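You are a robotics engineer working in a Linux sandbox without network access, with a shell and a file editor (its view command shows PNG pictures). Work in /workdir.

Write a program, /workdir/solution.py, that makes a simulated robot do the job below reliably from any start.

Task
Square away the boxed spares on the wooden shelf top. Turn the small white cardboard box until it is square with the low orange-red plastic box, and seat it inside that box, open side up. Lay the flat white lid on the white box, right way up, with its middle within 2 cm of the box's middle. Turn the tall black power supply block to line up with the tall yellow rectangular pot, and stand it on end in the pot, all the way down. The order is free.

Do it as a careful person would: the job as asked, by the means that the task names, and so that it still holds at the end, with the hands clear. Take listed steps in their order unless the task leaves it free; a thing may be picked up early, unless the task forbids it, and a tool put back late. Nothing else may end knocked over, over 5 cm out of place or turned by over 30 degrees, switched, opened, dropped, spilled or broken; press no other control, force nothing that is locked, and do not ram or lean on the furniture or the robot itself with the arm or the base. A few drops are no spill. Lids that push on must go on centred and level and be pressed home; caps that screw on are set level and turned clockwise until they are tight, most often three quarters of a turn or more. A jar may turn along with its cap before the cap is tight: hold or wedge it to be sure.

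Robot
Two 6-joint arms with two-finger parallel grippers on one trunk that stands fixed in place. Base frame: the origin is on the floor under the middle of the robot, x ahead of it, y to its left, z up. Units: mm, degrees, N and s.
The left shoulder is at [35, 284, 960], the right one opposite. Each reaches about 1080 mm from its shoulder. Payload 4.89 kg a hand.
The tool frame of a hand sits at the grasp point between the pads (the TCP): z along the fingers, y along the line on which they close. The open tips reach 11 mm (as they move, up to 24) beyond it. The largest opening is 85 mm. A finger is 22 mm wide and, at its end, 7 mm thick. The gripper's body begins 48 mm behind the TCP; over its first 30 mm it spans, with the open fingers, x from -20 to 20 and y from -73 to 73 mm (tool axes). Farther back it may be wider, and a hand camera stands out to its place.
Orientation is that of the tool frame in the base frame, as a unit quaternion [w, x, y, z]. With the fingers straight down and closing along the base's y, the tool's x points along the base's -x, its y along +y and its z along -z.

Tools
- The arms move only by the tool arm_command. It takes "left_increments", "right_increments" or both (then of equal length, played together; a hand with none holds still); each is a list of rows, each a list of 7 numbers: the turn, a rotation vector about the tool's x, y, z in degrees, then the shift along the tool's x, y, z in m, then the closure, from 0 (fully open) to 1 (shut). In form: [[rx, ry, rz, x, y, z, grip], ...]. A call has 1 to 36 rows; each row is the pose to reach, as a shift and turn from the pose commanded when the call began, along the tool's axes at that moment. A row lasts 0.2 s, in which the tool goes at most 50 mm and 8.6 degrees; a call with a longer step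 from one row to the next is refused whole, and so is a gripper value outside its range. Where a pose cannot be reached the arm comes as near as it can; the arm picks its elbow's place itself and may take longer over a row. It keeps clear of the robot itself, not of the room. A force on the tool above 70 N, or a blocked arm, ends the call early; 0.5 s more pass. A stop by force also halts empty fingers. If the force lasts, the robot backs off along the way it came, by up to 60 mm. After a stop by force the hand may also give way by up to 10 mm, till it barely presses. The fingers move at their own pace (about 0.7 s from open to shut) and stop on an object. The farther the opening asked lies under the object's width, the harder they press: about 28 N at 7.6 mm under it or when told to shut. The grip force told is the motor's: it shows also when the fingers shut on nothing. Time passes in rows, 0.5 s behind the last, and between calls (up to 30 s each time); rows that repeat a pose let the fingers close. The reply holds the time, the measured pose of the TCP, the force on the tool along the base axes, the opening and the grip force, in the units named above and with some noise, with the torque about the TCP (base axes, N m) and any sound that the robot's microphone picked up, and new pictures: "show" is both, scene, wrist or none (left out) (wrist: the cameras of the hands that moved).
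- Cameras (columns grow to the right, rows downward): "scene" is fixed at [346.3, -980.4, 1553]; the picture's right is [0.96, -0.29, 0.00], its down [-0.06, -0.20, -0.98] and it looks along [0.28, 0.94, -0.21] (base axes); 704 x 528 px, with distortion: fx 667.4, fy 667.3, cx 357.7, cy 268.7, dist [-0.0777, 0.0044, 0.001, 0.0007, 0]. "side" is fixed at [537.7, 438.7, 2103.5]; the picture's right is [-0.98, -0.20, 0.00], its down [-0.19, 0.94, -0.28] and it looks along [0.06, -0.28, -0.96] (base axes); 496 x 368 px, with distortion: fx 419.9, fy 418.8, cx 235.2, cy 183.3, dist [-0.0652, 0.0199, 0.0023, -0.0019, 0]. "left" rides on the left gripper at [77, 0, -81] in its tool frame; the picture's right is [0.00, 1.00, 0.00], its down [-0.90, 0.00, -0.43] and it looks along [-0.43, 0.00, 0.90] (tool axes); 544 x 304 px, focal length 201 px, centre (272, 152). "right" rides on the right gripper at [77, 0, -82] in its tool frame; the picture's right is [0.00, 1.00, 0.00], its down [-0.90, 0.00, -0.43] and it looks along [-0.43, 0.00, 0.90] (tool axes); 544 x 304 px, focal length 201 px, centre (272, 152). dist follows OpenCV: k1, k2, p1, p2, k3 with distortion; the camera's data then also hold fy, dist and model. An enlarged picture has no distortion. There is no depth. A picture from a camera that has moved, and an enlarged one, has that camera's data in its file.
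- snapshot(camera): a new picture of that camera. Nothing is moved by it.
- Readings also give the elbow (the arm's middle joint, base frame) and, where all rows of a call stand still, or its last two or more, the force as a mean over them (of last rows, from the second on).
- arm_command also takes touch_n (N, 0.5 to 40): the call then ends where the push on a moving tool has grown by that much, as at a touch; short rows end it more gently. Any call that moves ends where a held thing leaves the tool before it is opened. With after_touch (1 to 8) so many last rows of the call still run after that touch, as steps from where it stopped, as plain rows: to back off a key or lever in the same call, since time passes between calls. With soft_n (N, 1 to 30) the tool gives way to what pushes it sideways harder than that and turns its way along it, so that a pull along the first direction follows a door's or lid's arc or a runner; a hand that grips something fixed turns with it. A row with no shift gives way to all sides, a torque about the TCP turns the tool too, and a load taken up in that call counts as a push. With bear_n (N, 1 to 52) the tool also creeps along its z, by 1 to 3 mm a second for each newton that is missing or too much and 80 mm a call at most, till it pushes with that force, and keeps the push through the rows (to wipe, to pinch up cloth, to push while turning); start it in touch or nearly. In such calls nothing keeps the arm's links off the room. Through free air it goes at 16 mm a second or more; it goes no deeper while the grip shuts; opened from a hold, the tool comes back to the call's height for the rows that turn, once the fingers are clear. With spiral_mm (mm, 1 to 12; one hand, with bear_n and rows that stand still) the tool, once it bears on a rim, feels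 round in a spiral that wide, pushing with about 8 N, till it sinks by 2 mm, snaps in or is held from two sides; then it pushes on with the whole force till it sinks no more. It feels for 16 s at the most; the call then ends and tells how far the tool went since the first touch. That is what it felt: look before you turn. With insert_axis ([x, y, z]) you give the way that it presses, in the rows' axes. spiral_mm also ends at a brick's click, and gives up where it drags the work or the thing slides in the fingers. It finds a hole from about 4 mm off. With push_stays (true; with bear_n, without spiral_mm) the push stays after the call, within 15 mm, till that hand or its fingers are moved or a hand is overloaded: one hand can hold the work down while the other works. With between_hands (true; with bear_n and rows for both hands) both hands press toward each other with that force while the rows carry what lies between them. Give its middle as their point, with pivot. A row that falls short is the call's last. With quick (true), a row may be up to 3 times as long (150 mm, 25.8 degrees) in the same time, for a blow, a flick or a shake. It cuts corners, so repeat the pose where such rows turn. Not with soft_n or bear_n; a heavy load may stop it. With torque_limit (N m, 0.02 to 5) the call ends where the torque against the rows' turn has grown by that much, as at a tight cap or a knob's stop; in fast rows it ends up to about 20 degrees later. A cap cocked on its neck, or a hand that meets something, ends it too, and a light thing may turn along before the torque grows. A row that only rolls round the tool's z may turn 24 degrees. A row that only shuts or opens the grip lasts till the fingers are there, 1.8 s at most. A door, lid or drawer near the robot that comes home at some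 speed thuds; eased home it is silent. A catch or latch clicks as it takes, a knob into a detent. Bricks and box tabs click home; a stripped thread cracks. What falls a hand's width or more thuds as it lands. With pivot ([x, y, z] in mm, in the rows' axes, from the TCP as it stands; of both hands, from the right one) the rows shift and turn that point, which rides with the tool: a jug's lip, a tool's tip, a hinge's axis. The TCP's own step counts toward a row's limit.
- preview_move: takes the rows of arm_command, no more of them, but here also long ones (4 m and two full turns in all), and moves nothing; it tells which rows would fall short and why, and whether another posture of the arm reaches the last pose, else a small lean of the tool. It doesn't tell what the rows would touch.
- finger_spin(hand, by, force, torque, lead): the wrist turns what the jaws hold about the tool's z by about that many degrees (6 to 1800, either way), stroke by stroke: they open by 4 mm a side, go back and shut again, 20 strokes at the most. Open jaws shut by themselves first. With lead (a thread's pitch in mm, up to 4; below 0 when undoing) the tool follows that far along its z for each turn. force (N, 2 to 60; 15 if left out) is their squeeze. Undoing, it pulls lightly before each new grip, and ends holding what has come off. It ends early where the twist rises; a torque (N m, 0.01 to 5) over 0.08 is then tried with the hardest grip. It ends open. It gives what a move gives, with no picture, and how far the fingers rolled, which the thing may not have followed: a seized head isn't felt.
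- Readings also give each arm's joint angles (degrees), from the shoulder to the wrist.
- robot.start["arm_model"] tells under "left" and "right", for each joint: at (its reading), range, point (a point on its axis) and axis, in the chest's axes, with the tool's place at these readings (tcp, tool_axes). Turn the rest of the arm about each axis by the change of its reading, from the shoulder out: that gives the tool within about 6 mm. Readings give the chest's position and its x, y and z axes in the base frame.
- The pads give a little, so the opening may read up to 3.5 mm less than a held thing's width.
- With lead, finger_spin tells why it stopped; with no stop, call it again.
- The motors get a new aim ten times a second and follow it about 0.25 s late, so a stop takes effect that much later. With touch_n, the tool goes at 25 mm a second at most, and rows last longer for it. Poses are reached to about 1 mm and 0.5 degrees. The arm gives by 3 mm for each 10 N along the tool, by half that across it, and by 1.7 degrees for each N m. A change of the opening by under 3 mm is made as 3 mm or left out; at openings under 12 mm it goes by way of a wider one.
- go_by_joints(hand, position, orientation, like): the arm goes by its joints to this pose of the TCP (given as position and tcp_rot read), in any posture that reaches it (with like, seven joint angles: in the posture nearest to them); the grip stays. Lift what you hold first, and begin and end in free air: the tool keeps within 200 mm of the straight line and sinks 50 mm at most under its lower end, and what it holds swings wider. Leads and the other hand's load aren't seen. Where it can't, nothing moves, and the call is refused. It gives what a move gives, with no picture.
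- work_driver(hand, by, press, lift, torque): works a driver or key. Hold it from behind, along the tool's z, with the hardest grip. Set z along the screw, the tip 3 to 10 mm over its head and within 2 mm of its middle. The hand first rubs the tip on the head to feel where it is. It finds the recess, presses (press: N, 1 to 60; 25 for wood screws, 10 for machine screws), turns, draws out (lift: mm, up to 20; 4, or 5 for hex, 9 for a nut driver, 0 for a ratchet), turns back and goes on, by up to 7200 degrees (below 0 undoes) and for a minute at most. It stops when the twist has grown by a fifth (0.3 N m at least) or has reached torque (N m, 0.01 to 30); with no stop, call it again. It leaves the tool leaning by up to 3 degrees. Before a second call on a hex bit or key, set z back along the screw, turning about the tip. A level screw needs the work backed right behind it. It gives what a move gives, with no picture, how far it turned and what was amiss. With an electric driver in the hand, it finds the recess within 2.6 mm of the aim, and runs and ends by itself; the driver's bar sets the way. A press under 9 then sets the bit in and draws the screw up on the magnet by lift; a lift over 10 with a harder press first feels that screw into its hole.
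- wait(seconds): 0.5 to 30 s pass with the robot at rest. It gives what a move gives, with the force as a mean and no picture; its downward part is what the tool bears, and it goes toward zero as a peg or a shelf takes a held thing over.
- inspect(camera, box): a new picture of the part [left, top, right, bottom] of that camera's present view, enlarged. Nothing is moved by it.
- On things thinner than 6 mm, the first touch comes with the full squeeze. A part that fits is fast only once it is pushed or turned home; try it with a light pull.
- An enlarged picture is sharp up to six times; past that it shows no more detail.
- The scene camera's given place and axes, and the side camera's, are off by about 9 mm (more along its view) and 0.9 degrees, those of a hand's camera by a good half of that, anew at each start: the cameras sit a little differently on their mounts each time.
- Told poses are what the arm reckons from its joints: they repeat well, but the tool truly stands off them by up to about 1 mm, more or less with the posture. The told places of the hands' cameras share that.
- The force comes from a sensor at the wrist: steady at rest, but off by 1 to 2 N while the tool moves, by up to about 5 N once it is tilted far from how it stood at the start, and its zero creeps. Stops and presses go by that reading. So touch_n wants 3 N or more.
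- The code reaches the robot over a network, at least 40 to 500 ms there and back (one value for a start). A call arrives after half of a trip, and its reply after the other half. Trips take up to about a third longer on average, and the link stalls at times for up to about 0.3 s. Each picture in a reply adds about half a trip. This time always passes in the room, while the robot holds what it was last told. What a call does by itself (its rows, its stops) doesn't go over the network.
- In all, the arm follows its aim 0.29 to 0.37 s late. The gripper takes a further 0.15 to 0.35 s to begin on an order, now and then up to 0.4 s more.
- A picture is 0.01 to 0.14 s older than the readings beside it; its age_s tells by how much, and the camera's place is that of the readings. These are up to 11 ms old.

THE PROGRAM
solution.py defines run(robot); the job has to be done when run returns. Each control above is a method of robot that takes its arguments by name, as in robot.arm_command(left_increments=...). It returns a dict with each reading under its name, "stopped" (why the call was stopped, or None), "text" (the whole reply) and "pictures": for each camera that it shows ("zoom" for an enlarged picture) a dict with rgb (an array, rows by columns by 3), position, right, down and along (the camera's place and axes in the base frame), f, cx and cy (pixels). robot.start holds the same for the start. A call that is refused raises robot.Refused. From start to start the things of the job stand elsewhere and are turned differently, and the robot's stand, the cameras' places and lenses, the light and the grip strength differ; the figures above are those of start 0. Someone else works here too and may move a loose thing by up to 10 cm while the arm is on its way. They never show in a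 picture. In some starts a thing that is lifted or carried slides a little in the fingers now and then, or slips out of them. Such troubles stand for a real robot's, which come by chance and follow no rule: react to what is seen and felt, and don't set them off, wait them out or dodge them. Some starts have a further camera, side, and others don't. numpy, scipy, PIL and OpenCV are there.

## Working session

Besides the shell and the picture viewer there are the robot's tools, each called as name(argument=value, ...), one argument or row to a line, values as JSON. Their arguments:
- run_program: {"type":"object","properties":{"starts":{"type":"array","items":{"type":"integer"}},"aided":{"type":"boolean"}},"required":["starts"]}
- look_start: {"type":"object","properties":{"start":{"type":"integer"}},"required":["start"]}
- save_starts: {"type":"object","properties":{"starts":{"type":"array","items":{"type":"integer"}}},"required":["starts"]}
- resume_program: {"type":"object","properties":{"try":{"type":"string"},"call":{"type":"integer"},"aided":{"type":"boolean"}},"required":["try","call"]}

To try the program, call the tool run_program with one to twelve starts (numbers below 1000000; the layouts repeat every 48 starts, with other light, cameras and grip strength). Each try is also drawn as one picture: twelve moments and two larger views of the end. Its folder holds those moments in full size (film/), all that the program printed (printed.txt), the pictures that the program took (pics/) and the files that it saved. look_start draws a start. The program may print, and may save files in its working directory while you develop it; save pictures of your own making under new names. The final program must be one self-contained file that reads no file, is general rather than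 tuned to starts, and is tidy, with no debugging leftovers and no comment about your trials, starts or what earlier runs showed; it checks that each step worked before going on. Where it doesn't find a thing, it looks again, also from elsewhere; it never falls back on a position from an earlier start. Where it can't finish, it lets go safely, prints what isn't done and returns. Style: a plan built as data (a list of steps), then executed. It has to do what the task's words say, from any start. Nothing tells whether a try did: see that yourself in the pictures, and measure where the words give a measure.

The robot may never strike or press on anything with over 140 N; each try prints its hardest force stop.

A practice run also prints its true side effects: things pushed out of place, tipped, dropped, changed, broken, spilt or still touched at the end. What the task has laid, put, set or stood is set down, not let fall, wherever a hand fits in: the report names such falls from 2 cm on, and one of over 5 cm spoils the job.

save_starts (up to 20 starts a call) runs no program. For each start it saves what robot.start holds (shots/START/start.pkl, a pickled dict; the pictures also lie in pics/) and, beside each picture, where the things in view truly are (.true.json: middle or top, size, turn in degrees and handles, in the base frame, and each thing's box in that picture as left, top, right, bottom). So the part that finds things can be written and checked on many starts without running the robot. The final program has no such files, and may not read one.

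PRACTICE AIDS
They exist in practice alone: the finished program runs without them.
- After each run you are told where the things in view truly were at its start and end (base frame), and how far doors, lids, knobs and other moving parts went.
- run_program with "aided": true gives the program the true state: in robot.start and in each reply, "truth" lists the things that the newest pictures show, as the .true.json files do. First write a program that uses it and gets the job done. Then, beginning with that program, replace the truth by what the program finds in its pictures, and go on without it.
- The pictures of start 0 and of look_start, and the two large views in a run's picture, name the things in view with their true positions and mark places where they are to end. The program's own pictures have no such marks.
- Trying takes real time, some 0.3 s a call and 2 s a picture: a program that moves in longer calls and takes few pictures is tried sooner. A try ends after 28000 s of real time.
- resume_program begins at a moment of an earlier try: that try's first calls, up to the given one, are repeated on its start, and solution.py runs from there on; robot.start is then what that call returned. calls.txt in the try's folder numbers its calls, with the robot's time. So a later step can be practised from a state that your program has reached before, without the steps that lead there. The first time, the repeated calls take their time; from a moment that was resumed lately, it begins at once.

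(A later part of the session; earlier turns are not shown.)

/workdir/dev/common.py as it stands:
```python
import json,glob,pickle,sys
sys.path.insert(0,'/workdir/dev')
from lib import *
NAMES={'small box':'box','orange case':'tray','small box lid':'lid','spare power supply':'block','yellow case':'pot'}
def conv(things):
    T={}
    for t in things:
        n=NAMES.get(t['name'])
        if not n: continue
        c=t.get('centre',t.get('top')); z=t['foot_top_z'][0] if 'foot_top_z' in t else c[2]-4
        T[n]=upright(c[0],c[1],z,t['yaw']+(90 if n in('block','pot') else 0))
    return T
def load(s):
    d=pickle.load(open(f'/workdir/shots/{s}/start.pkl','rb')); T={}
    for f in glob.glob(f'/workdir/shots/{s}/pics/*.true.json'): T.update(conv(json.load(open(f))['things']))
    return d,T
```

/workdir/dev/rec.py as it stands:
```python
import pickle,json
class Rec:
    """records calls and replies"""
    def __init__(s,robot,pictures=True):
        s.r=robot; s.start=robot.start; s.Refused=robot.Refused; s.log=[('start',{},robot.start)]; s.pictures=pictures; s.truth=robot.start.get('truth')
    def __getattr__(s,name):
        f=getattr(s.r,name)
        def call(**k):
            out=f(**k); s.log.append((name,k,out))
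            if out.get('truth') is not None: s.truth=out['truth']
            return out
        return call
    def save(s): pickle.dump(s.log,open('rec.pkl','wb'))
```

```bash
cd /workdir && cat dev/src/60_plan.py dev/src/70_eyes.py
```

```text
# ---------------------------------------------------------------- planning a move

PLUG_DEPTH = 8
LIFT = 22
LEAST_GAP = 4
RIM_CLEARANCES = (28, 14)
ENTRY_LEANS = (0, 6, 12)
TIP_CLEARANCE = 3
KNUCKLE_POINTS = np.array([(x, 0, z) for x in (-9, 0, 9) for z in (-26, -36, -46)])
DIRECT_ENOUGH = 13
REGRASP_COST = 3


@dataclass
class Grasp:
    """The tool's pose in a thing's frame. toward is the level direction from the thing to the hand."""
    tool: np.ndarray
    toward: np.ndarray
    cost: float


@dataclass
class Move:
    """One pick and place: the tool's poses along each stretch. With no target, the thing is put on the shelf."""
    name: str
    target: str | None
    hand: str
    grasp: Grasp
    goal: np.ndarray
    approach: np.ndarray
    carry: np.ndarray
    descent: np.ndarray
    retreat: np.ndarray
    cost: float


def approach_opening(name):
    return min(FULL_OPENING, KINDS[name].size[1] + 22)


def release_opening(name):
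    return KINDS[name].size[1] + 14


def grip_spots(name, tilt):
    """Groups of TCP places (back from the thing's middle, height, cost) for fingers that lean by tilt."""
    tip = tip_reach(KINDS[name].size[1])
    sine, cosine = np.sin(np.radians(tilt)), np.cos(np.radians(tilt))
    lowest = tip * cosine + 11 * sine
    if name == "lid":
        return [[((tip * sine - 11 * cosine) * min(1, tilt / 20) + back, TIP_CLEARANCE + lowest, tilt / 20 + back / 10)
                 for back in (0, 10, 20, 30)]]
    if name == "box":
        return [[(back, 57 + lowest, tilt / 40 + back / 15) for back in backs] for backs in ((0, 5, 10), (15, 22, 30))]
    return [[(back, level, 15 * max(0, back - 3 * sine) / (level - 97) + max(0, level - lowest - 145) / 12)
             for back in range(0, 31, 2) for level in levels]
            for levels in (range(152, 161, 4), range(164, 170, 2), range(171, 184, 2))]


@functools.cache
def grasps(name):
    """The ways to pinch a thing across its width between the pads, with the fingers leaning along its length."""
    size, found = KINDS[name].size, []
    body = hand_spheres(size[1])[1]
    for tilt, heading in itertools.product(range(-85, 86, 5), (0, 180)):
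        toward = turn(UP * heading) @ (-1.0 if tilt >= 0 else 1.0, 0, 0)
        for spots in grip_spots(name, abs(tilt)):
            for back, level, cost in sorted(spots, key=lambda spot: spot[2]):
                tool = tool_pose(back * toward + UP * level, heading, tilt)
                spheres = carried(tool[None], body)[0]
                if box_distance(place(tool, KNUCKLE_POINTS), np.eye(4), size).min() > 0 \
                        and (spheres[:, 2] - spheres[:, 3]).min() > 6:
                    camera_below = max(0, -tilt - 25) / 40
                    found.append(Grasp(tool, toward, cost + camera_below))
                    break
    return found


@functools.cache
def skin(name):
    """Points (as spheres of no size) all over a thing's box."""
    length, width, height = KINDS[name].size
    grid = itertools.product(np.linspace(-length / 2, length / 2, 5), np.linspace(-width / 2, width / 2, 3),
                             np.linspace(0, height, 2 + height // 45))
    return np.array([(*point, 0) for point in grid])


def seat(room, target):
    """The pose that a thing has when it rests in or on the target."""
    depth = KINDS[target].floor or KINDS[target].size[2] - PLUG_DEPTH
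    return room.things[target] @ pose(UP * depth)


def holders(room, name, frame):
    """The things in or on which a thing at frame rests."""
    return [other for other, holder in room.things.items()
            if other != name and box_distance(frame[:3, 3] * (1, 1, 0) + UP * holder[2, 3], holder, KINDS[other].size) < 8
            and holder[2, 3] < frame[2, 3] + 2]


def clear_height(room, name, frame, clearance):
    """How far a thing at frame has to rise to be clear of what it rests in or on."""
    rims = [room.things[other][2, 3] + KINDS[other].size[2] + clearance for other in holders(room, name, frame)]
    return max([frame[2, 3] + LIFT, *rims]) - frame[2, 3]


def stretch_gap(room, arm, others, name, tools, opening, grasp=None, beside=()):
    """The least gap along the tool poses, or -inf where the arm cannot follow them.

    With a grasp the thing rides along; the things named in beside may come near it and the finger tips.
    """
    joints = arm.joints(tools)
    if not np.isfinite(joints).all() or np.abs(np.diff(joints, axis=0)).max(initial=0) > 25:
        return -np.inf
    fingers, body = (carried(tools, spheres) for spheres in hand_spheres(opening))
    gaps = [room.arm_gaps(arm, joints, [name] * (grasp is not None)).min(), room.gaps(body, [name]).min() + 4,
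            room.thing_gaps(fingers, [name, *beside]).min() + 3, room.clutter_gaps(fingers).min(),
            sphere_gaps(np.concatenate([arm.link_spheres(joints), body], axis=1), others).min() - 15]
    if grasp is not None:
        load = carried(tools @ inverse(grasp.tool), skin(name))
        gaps += [room.thing_gaps(load, [name, *beside]).min() + 3, room.clutter_gaps(load).min() + 4]
    return min(gaps)


def gap_cost(gap):
    return np.inf if gap < LEAST_GAP else (max(0, 28 - gap) / 9) ** 2


def posture_cost(arm, tools):
    """Grows as a posture nears the arm's full stretch, a joint's end or a straight wrist."""
    joints = arm.joints(tools)
    room_left = np.minimum(joints - arm.low, arm.high - joints)
    room_left[:, 4] = WRIST_BEND_LIMIT - abs(joints[:, 4] - 90)
    return np.nan_to_num(((np.maximum(0, 18 - room_left) / 11) ** 2).sum(axis=1), nan=np.inf, posinf=np.inf)


def way_in(room, arm, others, name, tool, opening):
    """The best straight way for open fingers from free air to tool, round the thing name; with its cost."""
    best = np.inf, None
    spheres = np.vstack(hand_spheres(FULL_OPENING))
    beside = holders(room, name, room.things[name])
    for raised in (0, 0.6, 3):
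        direction = (raised * UP - tool[:3, 2]) / np.linalg.norm(raised * UP - tool[:3, 2])
        starts = np.array([shifted(tool, direction * distance) for distance in range(50, 141, 10)])
        clear = np.minimum(room.gaps(carried(starts, spheres)).min(axis=1), 22)
        tools = line(starts[clear.argmax()], tool)
        cost = posture_cost(arm, tools[:1])[0] / 2 + raised / 10 + gap_cost(clear.max() + 6)
        if cost < best[0]:
            cost += gap_cost(stretch_gap(room, arm, others, name, tools, opening, beside=beside))
            best = min(best, (cost, tools), key=lambda option: option[0])
    return best


def way_down(room, arm, others, name, grasp, goal):
    """The best way for a held thing from free air down to goal; with its cost.

    A thing that goes deep into another may enter leaning toward the hand, and straightens as it sinks.
    """
    best, beside = (np.inf, None), holders(room, name, goal)
    for clearance, lean in itertools.product(RIM_CLEARANCES, ENTRY_LEANS if "pot" in beside else (0,)):
        height = clear_height(room, name, goal, clearance) + KINDS[name].size[0] / 2 * np.sin(np.radians(lean))
        hover = goal @ pose(UP * height, turn(lean * np.cross(UP, grasp.toward)))
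        cost = posture_cost(arm, np.array([hover, goal]) @ grasp.tool).sum() + lean / 4 + (RIM_CLEARANCES[0] - clearance) / 9
        if cost < best[0]:
            tools = line(hover, goal, step=12) @ grasp.tool
            cost += gap_cost(stretch_gap(room, arm, others, name, tools, KINDS[name].size[1], grasp, beside))
            best = min(best, (cost, tools), key=lambda option: option[0])
    return best


def way_across(room, arm, others, name, grasp, first, last, tries=150):
    """The best way for a held thing between the tool poses first and last; with its cost."""
    start, end = first @ inverse(grasp.tool), last @ inverse(grasp.tool)
    high = max(start[2, 3], end[2, 3])
    random = np.random.default_rng(0)
    swing = wrap(yaw_of(end) - yaw_of(start))
    routes = [[start, end]]
    for index in range(tries):
        spread = max(0, index - 5) / tries
        yaw_change = swing - 360 * np.sign(swing) * (index % 4 == 3 and abs(swing) > 90)
        routes.append([start, end])
        for share in sorted(random.uniform(0, 1, 2) ** 2 if spread else (0.25 * (index % 2), 0.5)):
            position = start[:3, 3] + share * (end[:3, 3] - start[:3, 3]) + random.normal(0, 110 * spread, 3) * (1, 1, 0)
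            level = high + (random.uniform(-120, 130) * spread ** 0.5 if spread else 12 * (index // 2))
            yaw = yaw_of(start) + yaw_change * np.clip(share + random.normal(0, 0.5 * spread), 0, 1)
            routes[-1].insert(-1, upright(*position[:2], max(level, min(start[2, 3], end[2, 3])), yaw))
    lengths = [sum(max(distance, 1.5 * angle) for distance, angle in map(apart, stops, stops[1:])) for stops in routes]
    own_gap = stretch_gap(room, arm, others, name, np.array([first, last][:1]), KINDS[name].size[1], grasp)
    best = np.inf, None
    for length, stops in sorted(zip(lengths, routes), key=lambda route: route[0]):
        if length / 150 >= best[0]:
            break
        tools = np.vstack([line(a, b, step=15)[1:] for a, b in zip(stops, stops[1:])]) @ grasp.tool
        cost = length / 150 + posture_cost(arm, tools).max() / 2
        if cost < best[0]:
            gap = stretch_gap(room, arm, others, name, tools, KINDS[name].size[1], grasp)
            cost += gap_cost(max(gap, LEAST_GAP) if gap > own_gap - 0.5 > -10 else gap)
            best = min(best, (cost, tools), key=lambda option: option[0])
    return best


def plan_delivery(room, arm, others, name, grasp, first, goal):
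    """The cost and the stretches (carry, descent, retreat) that take a held thing from the tool pose first to goal."""
    cost, descent = way_down(room, arm, others, name, grasp, goal)
    if descent is not None:
        extra, retreat = way_in(room.with_thing(name, goal), arm, others, name, descent[-1], release_opening(name))
        if retreat is not None:
            more, carry = way_across(room, arm, others, name, grasp, first, descent[0])
            if carry is not None:
                return cost + extra / 2 + more / 2, (carry, descent, retreat[::-1])
    return np.inf, None


def lifted(room, name, frame):
    return shifted(frame, UP * clear_height(room, name, frame, RIM_CLEARANCES[-1]))


def reach_costs(room, arm, name, frame):
    """For each grasp, how hard the arm finds it to hold the thing at frame and just above it."""
    tools = np.array([grasp.tool for grasp in grasps(name)])
    raised = lifted(room, name, frame)
    return (posture_cost(arm, frame @ tools) + posture_cost(arm, shifted(frame, (raised - frame)[:3, 3] * 0.8) @ tools)) / 2


def both_ends(goal):
    return goal, goal @ pose(rotation=turn(UP * 180))


def grasp_options(room, arms, name, start, goal):
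    """The (least cost, hand, goal, grasp) of each way to hold the thing both at start and at goal, cheapest first."""
    options = []
    for hand in HANDS:
        at_start = reach_costs(room, arms[hand], name, start) + [grasp.cost for grasp in grasps(name)]
        for end in both_ends(goal):
            bounds = at_start + reach_costs(room, arms[hand], name, end)
            options += [(bound, hand, end, grasp) for bound, grasp in zip(bounds, grasps(name)) if bound < np.inf]
    return sorted(options, key=lambda option: option[0])


def plan_move(room, arms, name, goal, target, limit=np.inf, patience=12):
    """The cheapest Move that takes the thing to goal (either end first), or None if none costs under limit."""
    start = room.things[name]
    raised, ranked = lifted(room, name, start), []
    for bound, hand, end, grasp in grasp_options(room, arms, name, start, goal)[:20 * patience]:
        if bound >= limit or len(ranked) >= patience and bound > sorted(option[0] for option in ranked)[2]:
            break
        arm, others = arms[hand], parked_rest(arms[other_hand(hand)])
        cost, descent = way_down(room, arm, others, name, grasp, end)
        if descent is not None:
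            extra, approach = way_in(room, arm, others, name, start @ grasp.tool, approach_opening(name))
            if approach is not None:
                pick_cost = grasp.cost + extra + posture_cost(arm, raised @ grasp.tool)[0]
                ranked.append((pick_cost + cost, pick_cost, hand, end, grasp, approach))
    best = None
    for bound, pick_cost, hand, end, grasp, approach in sorted(ranked, key=lambda option: option[0])[:patience]:
        if bound + 1 >= limit:
            break
        cost, stretches = plan_delivery(room, arms[hand], parked_rest(arms[other_hand(hand)]), name, grasp,
                                        raised @ grasp.tool, end)
        if pick_cost + cost < limit:
            limit = pick_cost + cost
            best = Move(name, target, hand, grasp, end, approach, *stretches, limit)
    return best


@functools.cache
def parked_rest(idle_arm):
    """Spheres round the rest of the robot while the other arm is parked."""
    return np.vstack([whole_arm(idle_arm, parking(idle_arm))[0], MAST])


def rest_spots(room, name, near):
    """Free upright poses on the shelf for a thing, between the places where things have stood; nearest first."""
    places = [a + share * (b - a) for a, b in itertools.combinations(room.stands, 2) for share in np.linspace(0, 1, 9)]
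    kept = []
    for point in sorted(places, key=lambda point: np.linalg.norm(point - near[:2, 3])):
        if all(np.linalg.norm(point - other) > 35 for other in kept):
            kept.append(point)
    spots = np.array([upright(*point, room.top, yaw_of(near) + yaw) for point in kept for yaw in range(0, 180, 20)])
    load = carried(spots, skin(name))
    return spots[np.minimum(room.thing_gaps(load, [name]), room.clutter_gaps(load)).min(axis=1) > 14]


def plan_next_move(room, arms, name, target):
    """The Move that puts the thing in or on the target or, where that is hard, one that sets it down for a new grasp."""
    start, goal = room.things[name], seat(room, target)
    best = plan_move(room, arms, name, goal, target)
    limit = best.cost if best else np.inf
    if limit < DIRECT_ENOUGH:
        return best

    def least(a, b):
        return next((option[0] for option in grasp_options(room, arms, name, a, b)), np.inf)

    spots = [(least(start, spot) + least(spot, goal) + apart(start, spot)[0] / 100
              + gap_cost(room.thing_gaps(carried(spot[None], skin(name)), [name]).min() / 2), spot)
             for spot in rest_spots(room, name, start)[:150]]
    for rank, (bound, spot) in enumerate(sorted(spots, key=lambda option: option[0])[:40]):
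        if bound == np.inf or limit < DIRECT_ENOUGH + rank:
            break
        first = plan_move(room, arms, name, spot, None, 2 * (limit - REGRASP_COST), patience=5)
        second = first and plan_move(room.with_thing(name, first.goal), arms, name, goal, target,
                                     limit - REGRASP_COST - first.cost / 2, patience=5)
        if second:
            best, limit = first, REGRASP_COST + first.cost / 2 + second.cost
    return best


# ---------------------------------------------------------------- looking

SURVEY_WISHES = ((500, 40, 50, -20), (470, 30, 10, -70), (450, 35, -30, -80))
CLOSER_WISHES = ((340, 35, 30, -30), (340, 20, -20, -60), (320, 50, 0, 0), (420, 30, 60, -30))
WATCH_WISH = (370, 55, 30, -20)
SWEEP_BEARINGS = (0, -45, 45)
SURE_SUPPORT = 0.62
SURE_DOUBT = 2.5
LEAST_IN_VIEW = 40
CLOSE_UP_MARGIN = 22


def mirrored(wish, hand):
    """A viewpoint wish, given for the left hand, as it holds for either hand."""
    return np.array(wish) * ((1, 1, 1, 1) if hand == "left" else (1, 1, -1, -1))


def middle(name, frame):
    return place(frame, UP * KINDS[name].size[2] / 2)


class Eyes:
    """Takes pictures and keeps the room's things up to date."""

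    def __init__(self, body):
        self.body, self.room = body, body.room
        self.first_pictures = body.robot.start["pictures"]
        self.cameras = [camera for camera in CAMERAS if camera in self.first_pictures]
        self.mounts = {hand: inverse(body.tool(hand)) @ camera_pose(self.first_pictures[hand]) for hand in HANDS}
        self.woods = dict.fromkeys(CAMERAS, WOOD)
        self.calibration = Calibration()

    def robot_spheres(self):
        return np.vstack([self.body.spheres(hand) for hand in HANDS])

    def view(self, camera, picture):
        view = View(camera, picture, self.robot_spheres(), self.woods[camera])
        self.woods[camera] = view.wood
        self.calibration.apply([view])
        return view

    def snapshot(self, camera):
        return self.view(camera, self.body.robot.snapshot(camera=camera)["pictures"][camera])

    def close_ups(self, names, cameras=None):
        """From each camera that sees the things, enlarged pictures of them: one for all that lie close together."""
        views, things = [], self.room.things
        for camera in cameras or self.cameras:
            told = self.body.tool(camera) @ self.mounts[camera] if camera in HANDS else None
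            lens = Lens(camera, self.first_pictures[camera], self.robot_spheres(), told)
            self.calibration.apply([lens])
            boxes = []
            for name in names:
                if len(outline(lens, name, things)[0]) >= 10:
                    pixels = lens.project(place(things[name], outline_corners(KINDS[name])))
                    margin = CLOSE_UP_MARGIN * lens.focal / np.linalg.norm(middle(name, things[name]) - lens.frame[:3, 3])
                    boxes = joined(boxes, np.clip([pixels.min(0) - margin, pixels.max(0) + margin], 0, lens.shape), lens.shape)
            for box in boxes:
                if (np.ptp(box, axis=0) / lens.shape).max() > 0.85:
                    views.append(self.snapshot(camera))
                else:
                    reply = self.body.robot.inspect(camera=camera, box=box.round().astype(int).ravel().tolist())
                    views.append(self.view(camera, reply["pictures"]["zoom"]))
        return views

    def aim(self, hand, point, wish, others=None, screens=MAST):
        """Take an empty hand to where its camera looks at the point; False where it cannot get there."""
        body = self.body
        rest = body.rest_of_robot(hand)
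        posture = viewpoint(self.room, body.arms[hand], point, rest if others is None else np.vstack([rest, others]),
                            mirrored(wish, hand), body.joints(hand), screens)
        if posture is None:
            return False
        try:
            body.travel(hand, posture)
        except Trouble as trouble:
            print(trouble)
            return False
        return True

    def adopt(self, fit):
        self.room.things.update(fit.things)
        self.calibration = fit.calibration
        self.room.top = SHELF_HEIGHT + fit.calibration.values[24]

    def survey(self):
        """Find all things of the job and map what else stands near them."""
        room, views = self.room, []
        start_views = [self.view(camera, self.first_pictures[camera]) for camera in self.cameras]
        fixed_views = [view for view in start_views if view.camera not in HANDS]
        for hand in HANDS:
            self.body.park(hand)
        guesses = [frame[:3, 3] for _, frame in likely_poses(start_views, "tray", {}, room.top, (600, 0), 800, count=1)]
        for point in guesses + [turn(UP * bearing) @ (720, 0, room.top) for bearing in SWEEP_BEARINGS]:
            for hand in HANDS:
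                views += [self.snapshot(hand) for wish in SURVEY_WISHES if self.aim(hand, point + UP * 50, wish)]
                self.body.park(hand)
            if self.search("tray", views, point, 500) > SURE_SUPPORT:
                break
        else:
            raise Trouble(f"cannot find the {KINDS['tray'].name}")
        centre = room.things["tray"][:3, 3]
        supports = {name: self.search(name, views, centre, 550) for name in ("pot", "box", "lid")}
        sure = ["tray", *(name for name, support in supports.items() if support > SURE_SUPPORT)]
        fixed_views = [view for view in fixed_views if self.align_camera(view, views, sure)]
        self.cameras = [*HANDS, *(view.camera for view in fixed_views)]
        self.search("block", views + fixed_views, centre, 550)

        close_ups = []
        for names, wishes in ((("lid", "box"), CLOSER_WISHES[:2]), (("block", "pot"), CLOSER_WISHES[:2])):
            names = [name for name in names if name in room.things]
            point = np.mean([middle(name, room.things[name]) for name in names] or [centre], axis=0)
            for hand in HANDS:
                for wish in wishes:
                    if self.aim(hand, point, wish):
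                        views.append(self.snapshot(hand))
                        close_ups += self.close_ups(names + ["tray"] * (wish is wishes[0]), [hand])
                self.body.park(hand)
        for name in KINDS:
            self.search(name, views + fixed_views, centre, 550)
        fit = fit_outlines(views + close_ups + fixed_views, room.things, dict.fromkeys(room.things, RESTING), Calibration(
            self.calibration.values, Calibration().spread))
        self.adopt(fit)
        for name in KINDS:
            if fit.support.get(name, 0) < SURE_SUPPORT:
                self.locate(name)
        self.calibration.apply(views)
        room.set_clutter(clutter_heights(views, room.things, room.top))
        room.stands = [frame[:2, 3] for frame in room.things.values()]

    def align_camera(self, view, hand_views, names):
        """Find a fixed camera's mounting error from the things that the hands' cameras have measured."""
        things = {name: self.room.things[name] for name in names}
        things = fit_outlines(hand_views, things, dict.fromkeys(names, RESTING), self.calibration).things
        fit = fit_outlines([view], things, dict.fromkeys(names, KNOWN), self.calibration, (45, 35, 25, 16, *NEAR_REACHES))
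        aligned = sum(support > 0.5 for support in fit.support.values()) >= 2
        if aligned:
            self.calibration.values[Calibration.slot(view.camera)] = fit.calibration.values[Calibration.slot(view.camera)]
            self.calibration.apply([view])
        return aligned

    def search(self, name, views, around, radius):
        """Put the thing where the views show it best, on the shelf or on another thing; returns its support."""
        room = self.room
        others = {other: frame for other, frame in room.things.items() if other != name}
        starts = likely_poses(views, name, others, room.top, around, radius)
        if room.stands and name == "lid":
            for other in ("tray", "box", "pot"):
                rim = others[other][2, 3] + KINDS[other].size[2]
                starts += likely_poses(views, name, others, rim, others[other][:3, 3], 60, count=1)
        best = 0, 0, None
        for score, start in starts:
            for freedom in (RESTING, LOOSE) if room.stands else (RESTING,):
                fit = fit_outlines(views, {**others, name: start}, {name: freedom}, self.calibration)
                merit = fit.support[name] + 0.5 * score - 0.08 * (freedom is LOOSE)
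                if merit > best[0] and not overlaps(name, fit.things[name], others):
                    best = merit, fit.support[name], fit.things[name]
        if best[2] is not None:
            room.things[name] = best[2]
        return best[1]

    def freedom(self, name, resting):
        """A thing that stands level on the shelf or on a box's floor keeps its height; any other may lie anyhow."""
        frame = self.room.things[name]
        return resting if tilt_of(frame) < 0.5 and frame[2, 3] < self.room.top + 6 else LOOSE

    def confirm(self, names, resting=STEADY, doubt=SURE_DOUBT):
        """Look at things from where the cameras now are and refine their poses; False unless all are seen as believed."""
        if not all(name in self.room.things for name in names):
            return False
        fit = fit_outlines(self.close_ups(names), self.room.things, {name: self.freedom(name, resting) for name in names},
                           self.calibration, NEAR_REACHES)
        sure = all(fit.support[name] > SURE_SUPPORT and fit.doubt[name] < doubt for name in names)
        if sure:
            self.adopt(fit)
        return sure

    def locate(self, name):
        """Make sure where a thing is, searching from more and more places if it is not where it was."""
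        room, views = self.room, []
        if name not in room.lost and self.confirm([name], RESTING):
            return
        last_seen = room.things.get(name, room.things["tray"]).copy()
        for attempt, wish in enumerate(2 * CLOSER_WISHES):
            room.lost.add(name)
            point = middle(name, room.things[name]) if name in room.things and attempt % 2 else last_seen[:3, 3]
            for hand in HANDS:
                self.aim(hand, point, np.add(wish, (25 * attempt, 0, 0, 0)), screens=self.body.rest_of_robot(hand))
            room.lost.discard(name)
            if attempt == 0 and self.confirm([name], RESTING):
                return
            views = [view for view in views if view.camera in HANDS][-4:] + list(map(self.snapshot, self.cameras))
            self.search(name, views, last_seen[:3, 3], 200 + 60 * attempt)
            if self.confirm([name], RESTING):
                return
        room.lost.add(name)
        raise Trouble(f"cannot find the {KINDS[name].name}")

    def follow_held(self, hand, name, in_hand, target):
        """Measure a held thing, and the target along with it.

        Returns the tool's pose in the thing's frame, and whether the target may still be where it was.
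        """
        room, tool = self.room, self.body.tool(hand)
        expected = room.things[name] = tool @ inverse(in_hand)
        views = self.close_ups([name, *[target] * bool(target)])
        best = None
        for sink, swing in ((0, 0), (10, 0), (20, 0), (8, 8), (8, -8), (8, 16), (8, -16)):
            start = shifted(tool @ pose(rotation=turn((0, swing, 0))) @ inverse(in_hand), -sink * UP)
            freedoms = {name: pinched(tool, start), **({target: STEADY} if target else {})}
            fit = fit_outlines(views, {**room.things, name: start}, freedoms, self.calibration, NEAR_REACHES)
            if best is None or fit.support[name] > best.support[name] + 0.04:
                best = fit
            if best.support[name] > 0.8:
                break
        target_seen = not target or best.support[target] > 0.45
        if best.support[name] > 0.5 and target_seen:
            self.adopt(best)
        else:
            room.things[name] = best.things[name] if best.support[name] > 0.5 else expected
        return inverse(room.things[name]) @ tool, target_seen or best.in_view[target] < LEAST_IN_VIEW


def joined(boxes, box, shape):
    """The picture boxes with one more, merged into the last where that costs little enlargement."""
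    if boxes:
        both = np.array([np.minimum(boxes[-1][0], box[0]), np.maximum(boxes[-1][1], box[1])])
        last, new, merged = ((np.ptp(each, axis=0) / shape).max() for each in (boxes[-1], box, both))
        if merged < max(1.5 * max(last, new), 0.2):
            return boxes[:-1] + [both]
    return boxes + [box]


def overlaps(name, frame, others):
    """Whether a thing at frame would lie within a thing that cannot hold it."""
    hosts = {"block": ("pot", "tray"), "box": ("tray", "lid"), "lid": ("tray", "pot", "box"), "tray": ("box", "lid"),
             "pot": ("block",)}[name]
    return any(box_distance(middle(name, frame), other_frame, KINDS[other].size) < 5
               for other, other_frame in others.items() if other not in hosts or other_frame[2, 3] == frame[2, 3])
```

```bash
cd /workdir && cat dev/src/80_job.py dev/dbg.py
```

```text
# ---------------------------------------------------------------- the job

@dataclass(frozen=True)
class Step:
    """Put thing in or on target, square with it. slack is how far it may end off its seat: along, across, up, tilt."""
    text: str
    thing: str
    target: str
    slack: tuple
    after: str | None = None


PLAN = [
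    Step("stand the power supply in the yellow pot", "block", "pot", slack=(14, 24, 5, 4)),
    Step("seat the white box in the orange-red box", "box", "tray", slack=(10, 14, 5, 4)),
    Step("lay the lid on the white box", "lid", "box", slack=(8, 8, 10, 10), after="box"),
]
YAW_SLACK = 6
ROUNDS = 3
ATTEMPTS = 6
SQUEEZES = {"block": 9, "box": 5, "lid": 5}
AIM_TOLERANCES = {"block": 2.5, "box": 1.5, "lid": 0.5}
SHORTEST_LEG = 40


class Job:
    """Carries out the steps of the plan."""

    def __init__(self, robot):
        self.room = Room()
        self.body = Body(robot, self.room)
        self.eyes = Eyes(self.body)
        self.move = None
        self.fallen = set()

    def is_done(self, step):
        """Look at the step's things and tell whether they stand as they should."""
        if not self.eyes.confirm([step.target, step.thing], RESTING):
            self.eyes.locate(step.target)
            self.eyes.locate(step.thing)
        off = inverse(seat(self.room, step.target)) @ self.room.things[step.thing]
        return (np.abs([*off[:3, 3], tilt_of(off)]) < step.slack).all() and abs(wrap(yaw_of(off), 180)) < YAW_SLACK

    def perform(self, step):
        """Work at a step till it is seen to be done; False where it cannot be done for now."""
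        for _ in range(ATTEMPTS):
            try:
                done = self.is_done(step)
                if done and step.thing not in self.fallen:
                    return True
                self.move = plan_next_move(self.room, self.body.arms, step.thing, step.target)
                if self.move is None:
                    return done
                self.approach()
                self.grip()
                self.carry()
                self.lower()
                self.release()
            except Trouble as trouble:
                print(f"{step.text}: {trouble}")
                self.let_go()
        return False

    def post_watch(self):
        """Put the idle hand where its camera sees the move, clear of the working arm."""
        move, idle = self.move, other_hand(self.move.hand)
        arm = self.body.arms[move.hand]
        tools = np.vstack([move.approach[[0, -1]], move.carry[::3], move.descent[[0, -1]], move.retreat[-1:]])
        swept = whole_arm(arm, arm.joints(tools))
        point = place(move.goal, UP * KINDS[move.name].size[2] * 0.7)
        self.eyes.aim(idle, point, WATCH_WISH, swept.reshape(-1, 4) + (0, 0, 0, 15), np.vstack(swept[-3:-1]))

    def approach(self):
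        """Bring the open fingers round the thing, making sure on the way that it is still there."""
        move, body, room = self.move, self.body, self.room
        planned = room.things[move.name]
        body.park(other_hand(move.hand))
        body.asked_opening[move.hand] = approach_opening(move.name)
        body.travel(move.hand, body.arms[move.hand].joints(move.approach[0])[0])
        self.post_watch()
        for stretch in (move.approach, move.approach[-1:]):
            if not self.eyes.confirm([move.name]) or apart(planned, room.things[move.name])[0] > 8:
                raise Trouble(f"the {KINDS[move.name].name} is not seen where it was")
            body.go(move.hand, room.things[move.name] @ inverse(planned) @ stretch, pace=6, touch_n=7)

    def holds(self):
        return self.body.opening(self.move.hand) > self.body.asked_opening[self.move.hand] + 2

    def grip(self):
        move, body = self.move, self.body
        width = KINDS[move.name].size[1]
        body.set_jaws(move.hand, width - SQUEEZES[move.name])
        body.wait()
        if not self.holds() or body.opening(move.hand) > width + 6:
            body.set_jaws(move.hand, approach_opening(move.name))
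            raise Trouble(f"the grip on the {KINDS[move.name].name} is not right")
        self.fallen.add(move.name)
        frame = self.room.things[move.name]
        rise = (lifted(self.room, move.name, frame) - frame)[:3, 3]
        body.go(move.hand, [shifted(body.tool(move.hand), rise)], pace=10)

    def review(self):
        """Look at the held thing and its target, and fit the rest of the move to what is seen."""
        move, room, name = self.move, self.room, self.move.name
        if not self.holds():
            raise Trouble(f"the {KINDS[name].name} has slipped out")
        in_hand, target_stays = self.eyes.follow_held(move.hand, name, move.grasp.tool, move.target)
        if not target_stays:
            self.eyes.search(move.target, list(map(self.eyes.snapshot, self.eyes.cameras)), move.goal[:3, 3], 160)
        goal = move.goal
        if move.target:
            goal = min(both_ends(seat(room, move.target)), key=lambda end: apart(end, move.goal)[1])
        grasp = replace(move.grasp, tool=in_hand)
        descent, retreat = (goal @ inverse(move.goal) @ tools @ inverse(move.grasp.tool) @ in_hand
                            for tools in (move.descent, move.retreat))
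        distance, angle = apart(descent[0], move.descent[0])
        self.move = replace(move, grasp=grasp, goal=goal, descent=descent, retreat=retreat)
        if distance > 5 or angle > 4:
            self.replan([goal], move.target)

    def replan(self, goals, target):
        """Plan anew how to take the held thing to the first of the goals that can be reached."""
        move, body = self.move, self.body
        for parked in (False, True):
            if parked:
                body.park(other_hand(move.hand))
            for goal in goals:
                _, stretches = plan_delivery(self.room, body.arms[move.hand], body.rest_of_robot(move.hand), move.name,
                                             move.grasp, body.tool(move.hand), goal)
                if stretches:
                    carry, descent, retreat = stretches
                    self.move = replace(move, target=target, goal=goal, carry=carry, descent=descent, retreat=retreat)
                    return
        raise Trouble(f"no way to put the {KINDS[move.name].name} down as it is held")

    def carry(self):
        """Take the held thing over its goal, in short legs wherever a slide could make it hit something."""
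        for _ in range(40):
            self.review()
            move = self.move
            if not len(move.carry):
                return
            load = carried(move.carry @ inverse(move.grasp.tool), skin(move.name)) - (0, 0, 25, 0)
            tight = self.room.thing_gaps(load, [move.name]).min(axis=1) < 8
            travelled = np.linalg.norm(load[..., :2] - load[0, :, :2], axis=-1).max(axis=1)
            count = max(np.append(tight, True).argmax(), np.append(travelled > SHORTEST_LEG - 15, True).argmax(), 1)
            self.move = replace(move, carry=move.carry[count:])
            self.body.go(move.hand, move.carry[:count], pace=20)
        raise Trouble("the way does not come to an end")

    def lower(self):
        """Line the held thing up over its goal and lower it till it rests there."""
        body, hand, name = self.body, self.move.hand, self.move.name
        for _ in range(3):
            for _ in range(4):
                distance, angle = apart(body.tool(hand), self.move.descent[0])
                if max(distance, angle) < AIM_TOLERANCES[name]:
                    break
                body.go(hand, self.move.descent[:1], pace=10)
                self.carry()
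            descent = self.move.descent
            body.follow(hand, [*descent, shifted(descent[-1], -5 * UP)], pace=4, touch_n=5)
            if not self.holds():
                raise Trouble(f"the {KINDS[name].name} has slipped out")
            in_hand = self.move.grasp.tool
            if (body.tool(hand) - descent[-1])[2, 3] > 3:
                in_hand = self.eyes.follow_held(hand, name, in_hand, self.move.target)[0]
            self.room.things[name] = body.tool(hand) @ inverse(in_hand)
            if (self.room.things[name] - self.move.goal)[2, 3] < 6:
                return
            body.go(hand, descent[:1], pace=10)
            self.carry()
        raise Trouble(f"the {KINDS[name].name} does not go all the way down")

    def release(self):
        move, body = self.move, self.body
        body.set_jaws(move.hand, release_opening(move.name))
        body.wait()
        self.fallen.discard(move.name)
        self.room.things[move.name] = move.goal
        offset = (body.tool(move.hand) - move.retreat[0])[:3, 3]
        body.go(move.hand, [shifted(tool, offset) for tool in move.retreat[1:]], pace=10)
        self.move = None

    def let_go(self):
        """Set down whatever is held, and draw the hand back."""
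        if self.move is None:
            return
        body, room, hand, name = self.body, self.room, self.move.hand, self.move.name
        body.wait()
        if name in self.fallen and self.holds():
            try:
                self.replan(rest_spots(room, name, room.things[name])[:40], None)
                self.carry()
                self.lower()
                self.release()
                return
            except Trouble as trouble:
                print(trouble)
            if self.holds():
                body.follow(hand, [shifted(body.tool(hand), -250 * UP)], pace=4, touch_n=5)
        if name in self.fallen:
            below = (body.tool(hand) @ inverse(self.move.grasp.tool))
            room.things[name] = upright(*below[:2, 3], room.top, yaw_of(below))
        self.move = None
        body.set_jaws(hand, approach_opening(name))
        way = way_in(room, body.arms[hand], body.rest_of_robot(hand), name, body.tool(hand), approach_opening(name))[1]
        body.follow(hand, [body.tool(hand) @ pose((0, 0, -50))] if way is None else way[::-1], pace=6, touch_n=10)
        body.wait(2)

    def withdraw(self):
        for hand in HANDS:
            try:
                self.body.park(hand)
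            except Trouble as trouble:
                print(trouble)


def run(robot):
    job, done = Job(robot), set()
    try:
        job.eyes.survey()
        for _ in range(ROUNDS):
            for step in PLAN:
                if step.thing not in done and (step.after is None or step.after in done) and job.perform(step):
                    done.add(step.thing)
            done = {step.thing for step in PLAN if step.thing in done and job.is_done(step)}
            if len(done) == len(PLAN):
                break
    except Trouble as trouble:
        print(trouble)
    job.withdraw()
    for step in PLAN:
        if step.thing not in done:
            print(f"Not done: {step.text}.")
"""debug harness: logs fits against the truth, records all calls"""
import sys,pickle,time,traceback
import lib
from common import *
from rec import Rec
def install(robot):
    R=Rec(robot); log=open('log.txt','w'); T={}; RAW={}
    def P(*a): print(*a,file=log,flush=True)
    def upd():
        if R.truth:
            T.update(conv(R.truth)); RAW.update({NAMES[t['name']]:t for t in R.truth if t['name'] in NAMES})
    og=Rec.__getattr__
    class R2(Rec):
        def __getattr__(s,name):
            f=og(s,name)
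            def call(**k):
                o=f(**k); upd()
                if o.get('stopped'): P(f'     #{len(s.log)-1} stop',o['stopped'][:75])
                return o
            return call
    R.__class__=R2; upd()
    def e(n,F):
        if n not in RAW: return ''
        t=RAW[n]; c=np.array(t['centre']) if 'centre' in t else np.array(t['top'])+UP*(KINDS[n].size[2]/2-4)
        d=middle(n,F)-c
        return f"({d[0]:.1f} {d[1]:.1f} {d[2]:.1f} y{wrap(yaw_of(F)-yaw_of(T[n]),180):.1f} t{tilt_of(F):.1f}/{t.get('tilt',0)})"
    last=[None,None]
    of=lib.fit_outlines
    def fit(views,things,freedoms,*a):
        f=of(views,things,freedoms,*a); last[:]=f,views; return f
    lib.fit_outlines=fit
    def fs():
        f,v=last
        return ''.join(x.camera[0] if x.camera!='side' else 'd' for x in v)+' '+' '.join(f"{n} s{f.support[n]:.2f}/{f.in_view[n]} d{f.doubt[n]:.1f}{e(n,f.things[n])}" for n in f.support)
    def wrapm(cls,name,after):
        o=getattr(cls,name)
        def w(s,*a,**k):
            try: r=o(s,*a,**k)
            except Trouble as t: P(f'#{len(R.log)-1} {name} TROUBLE',str(t)[:150]); raise
            m=after(s,r,*a)
            if m is not None: P(f'#{len(R.log)-1} {name}',m)
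            return r
        setattr(cls,name,w)
    wrapm(lib.Eyes,'confirm',lambda s,r,*a:f'{r} '+fs())
    wrapm(lib.Eyes,'adopt',lambda s,r,f:None if s.room.stands else fs())
    wrapm(lib.Eyes,'follow_held',lambda s,r,h,n,g,t:f'{r[1]} '+fs()+' -> '+e(n,s.room.things[n])+' slid %.1f %.1f'%apart(r[0],g))
    wrapm(lib.Eyes,'search',lambda s,r,n,*a:f'{n} {r:.2f} '+(e(n,s.room.things[n]) if n in s.room.things else 'none'))
    wrapm(lib.Eyes,'align_camera',lambda s,r,v,*a:f'{r} '+fs())
    wrapm(lib.Eyes,'aim',lambda s,r,*a:None if r else 'failed')
    def sv(s,r):
        pickle.dump((s.room.things,s.room.clutter,s.room.top,s.calibration),open('room.pkl','wb')); return f'top {s.room.top:.1f} t={s.body.readings["time_s"]}'
    wrapm(lib.Eyes,'survey',sv)
    wrapm(lib.Eyes,'locate',lambda s,r,n:None)
    from t_plan import desc
    def rel(s,st):
        if st.thing not in T or st.target not in T: return ''
        room=Room(); room.things=T; o=inverse(seat(room,st.target))@T[st.thing]; b=inverse(seat(s.room,st.target))@s.room.things[st.thing]
        return f"{st.thing} true {o[:3,3].round(1)} y{wrap(yaw_of(o),180):.0f} t{RAW[st.thing].get('tilt')} seen {b[:3,3].round(1)} t{tilt_of(b):.1f}"
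    wrapm(lib.Job,'is_done',lambda s,r,st:f'{r} '+rel(s,st))
    oa=lib.Job.approach
    def ap(s): P('MOVE',s.move.name,s.move.target,desc(s.move,s.body.arms)); return oa(s)
    lib.Job.approach=ap
    for n in ('approach','grip','carry','release','let_go'): wrapm(lib.Job,n,lambda s,r:None)
    wrapm(lib.Job,'lower',lambda s,r:f"{(s.body.tool(s.move.hand)-s.move.descent[-1])[:3,3].round(1)}")
    wrapm(lib.Job,'replan',lambda s,r,*a:desc(s.move,s.body.arms))
    return R,P
def run(robot):
    R,P=install(robot); t0=time.process_time()
    try: lib.run(R)
    except Exception: P(traceback.format_exc()); raise
    finally: P('cpu',round(time.process_time()-t0),'pics',sum(n in('snapshot','inspect') for n,_,_ in R.log)); R.save()
```

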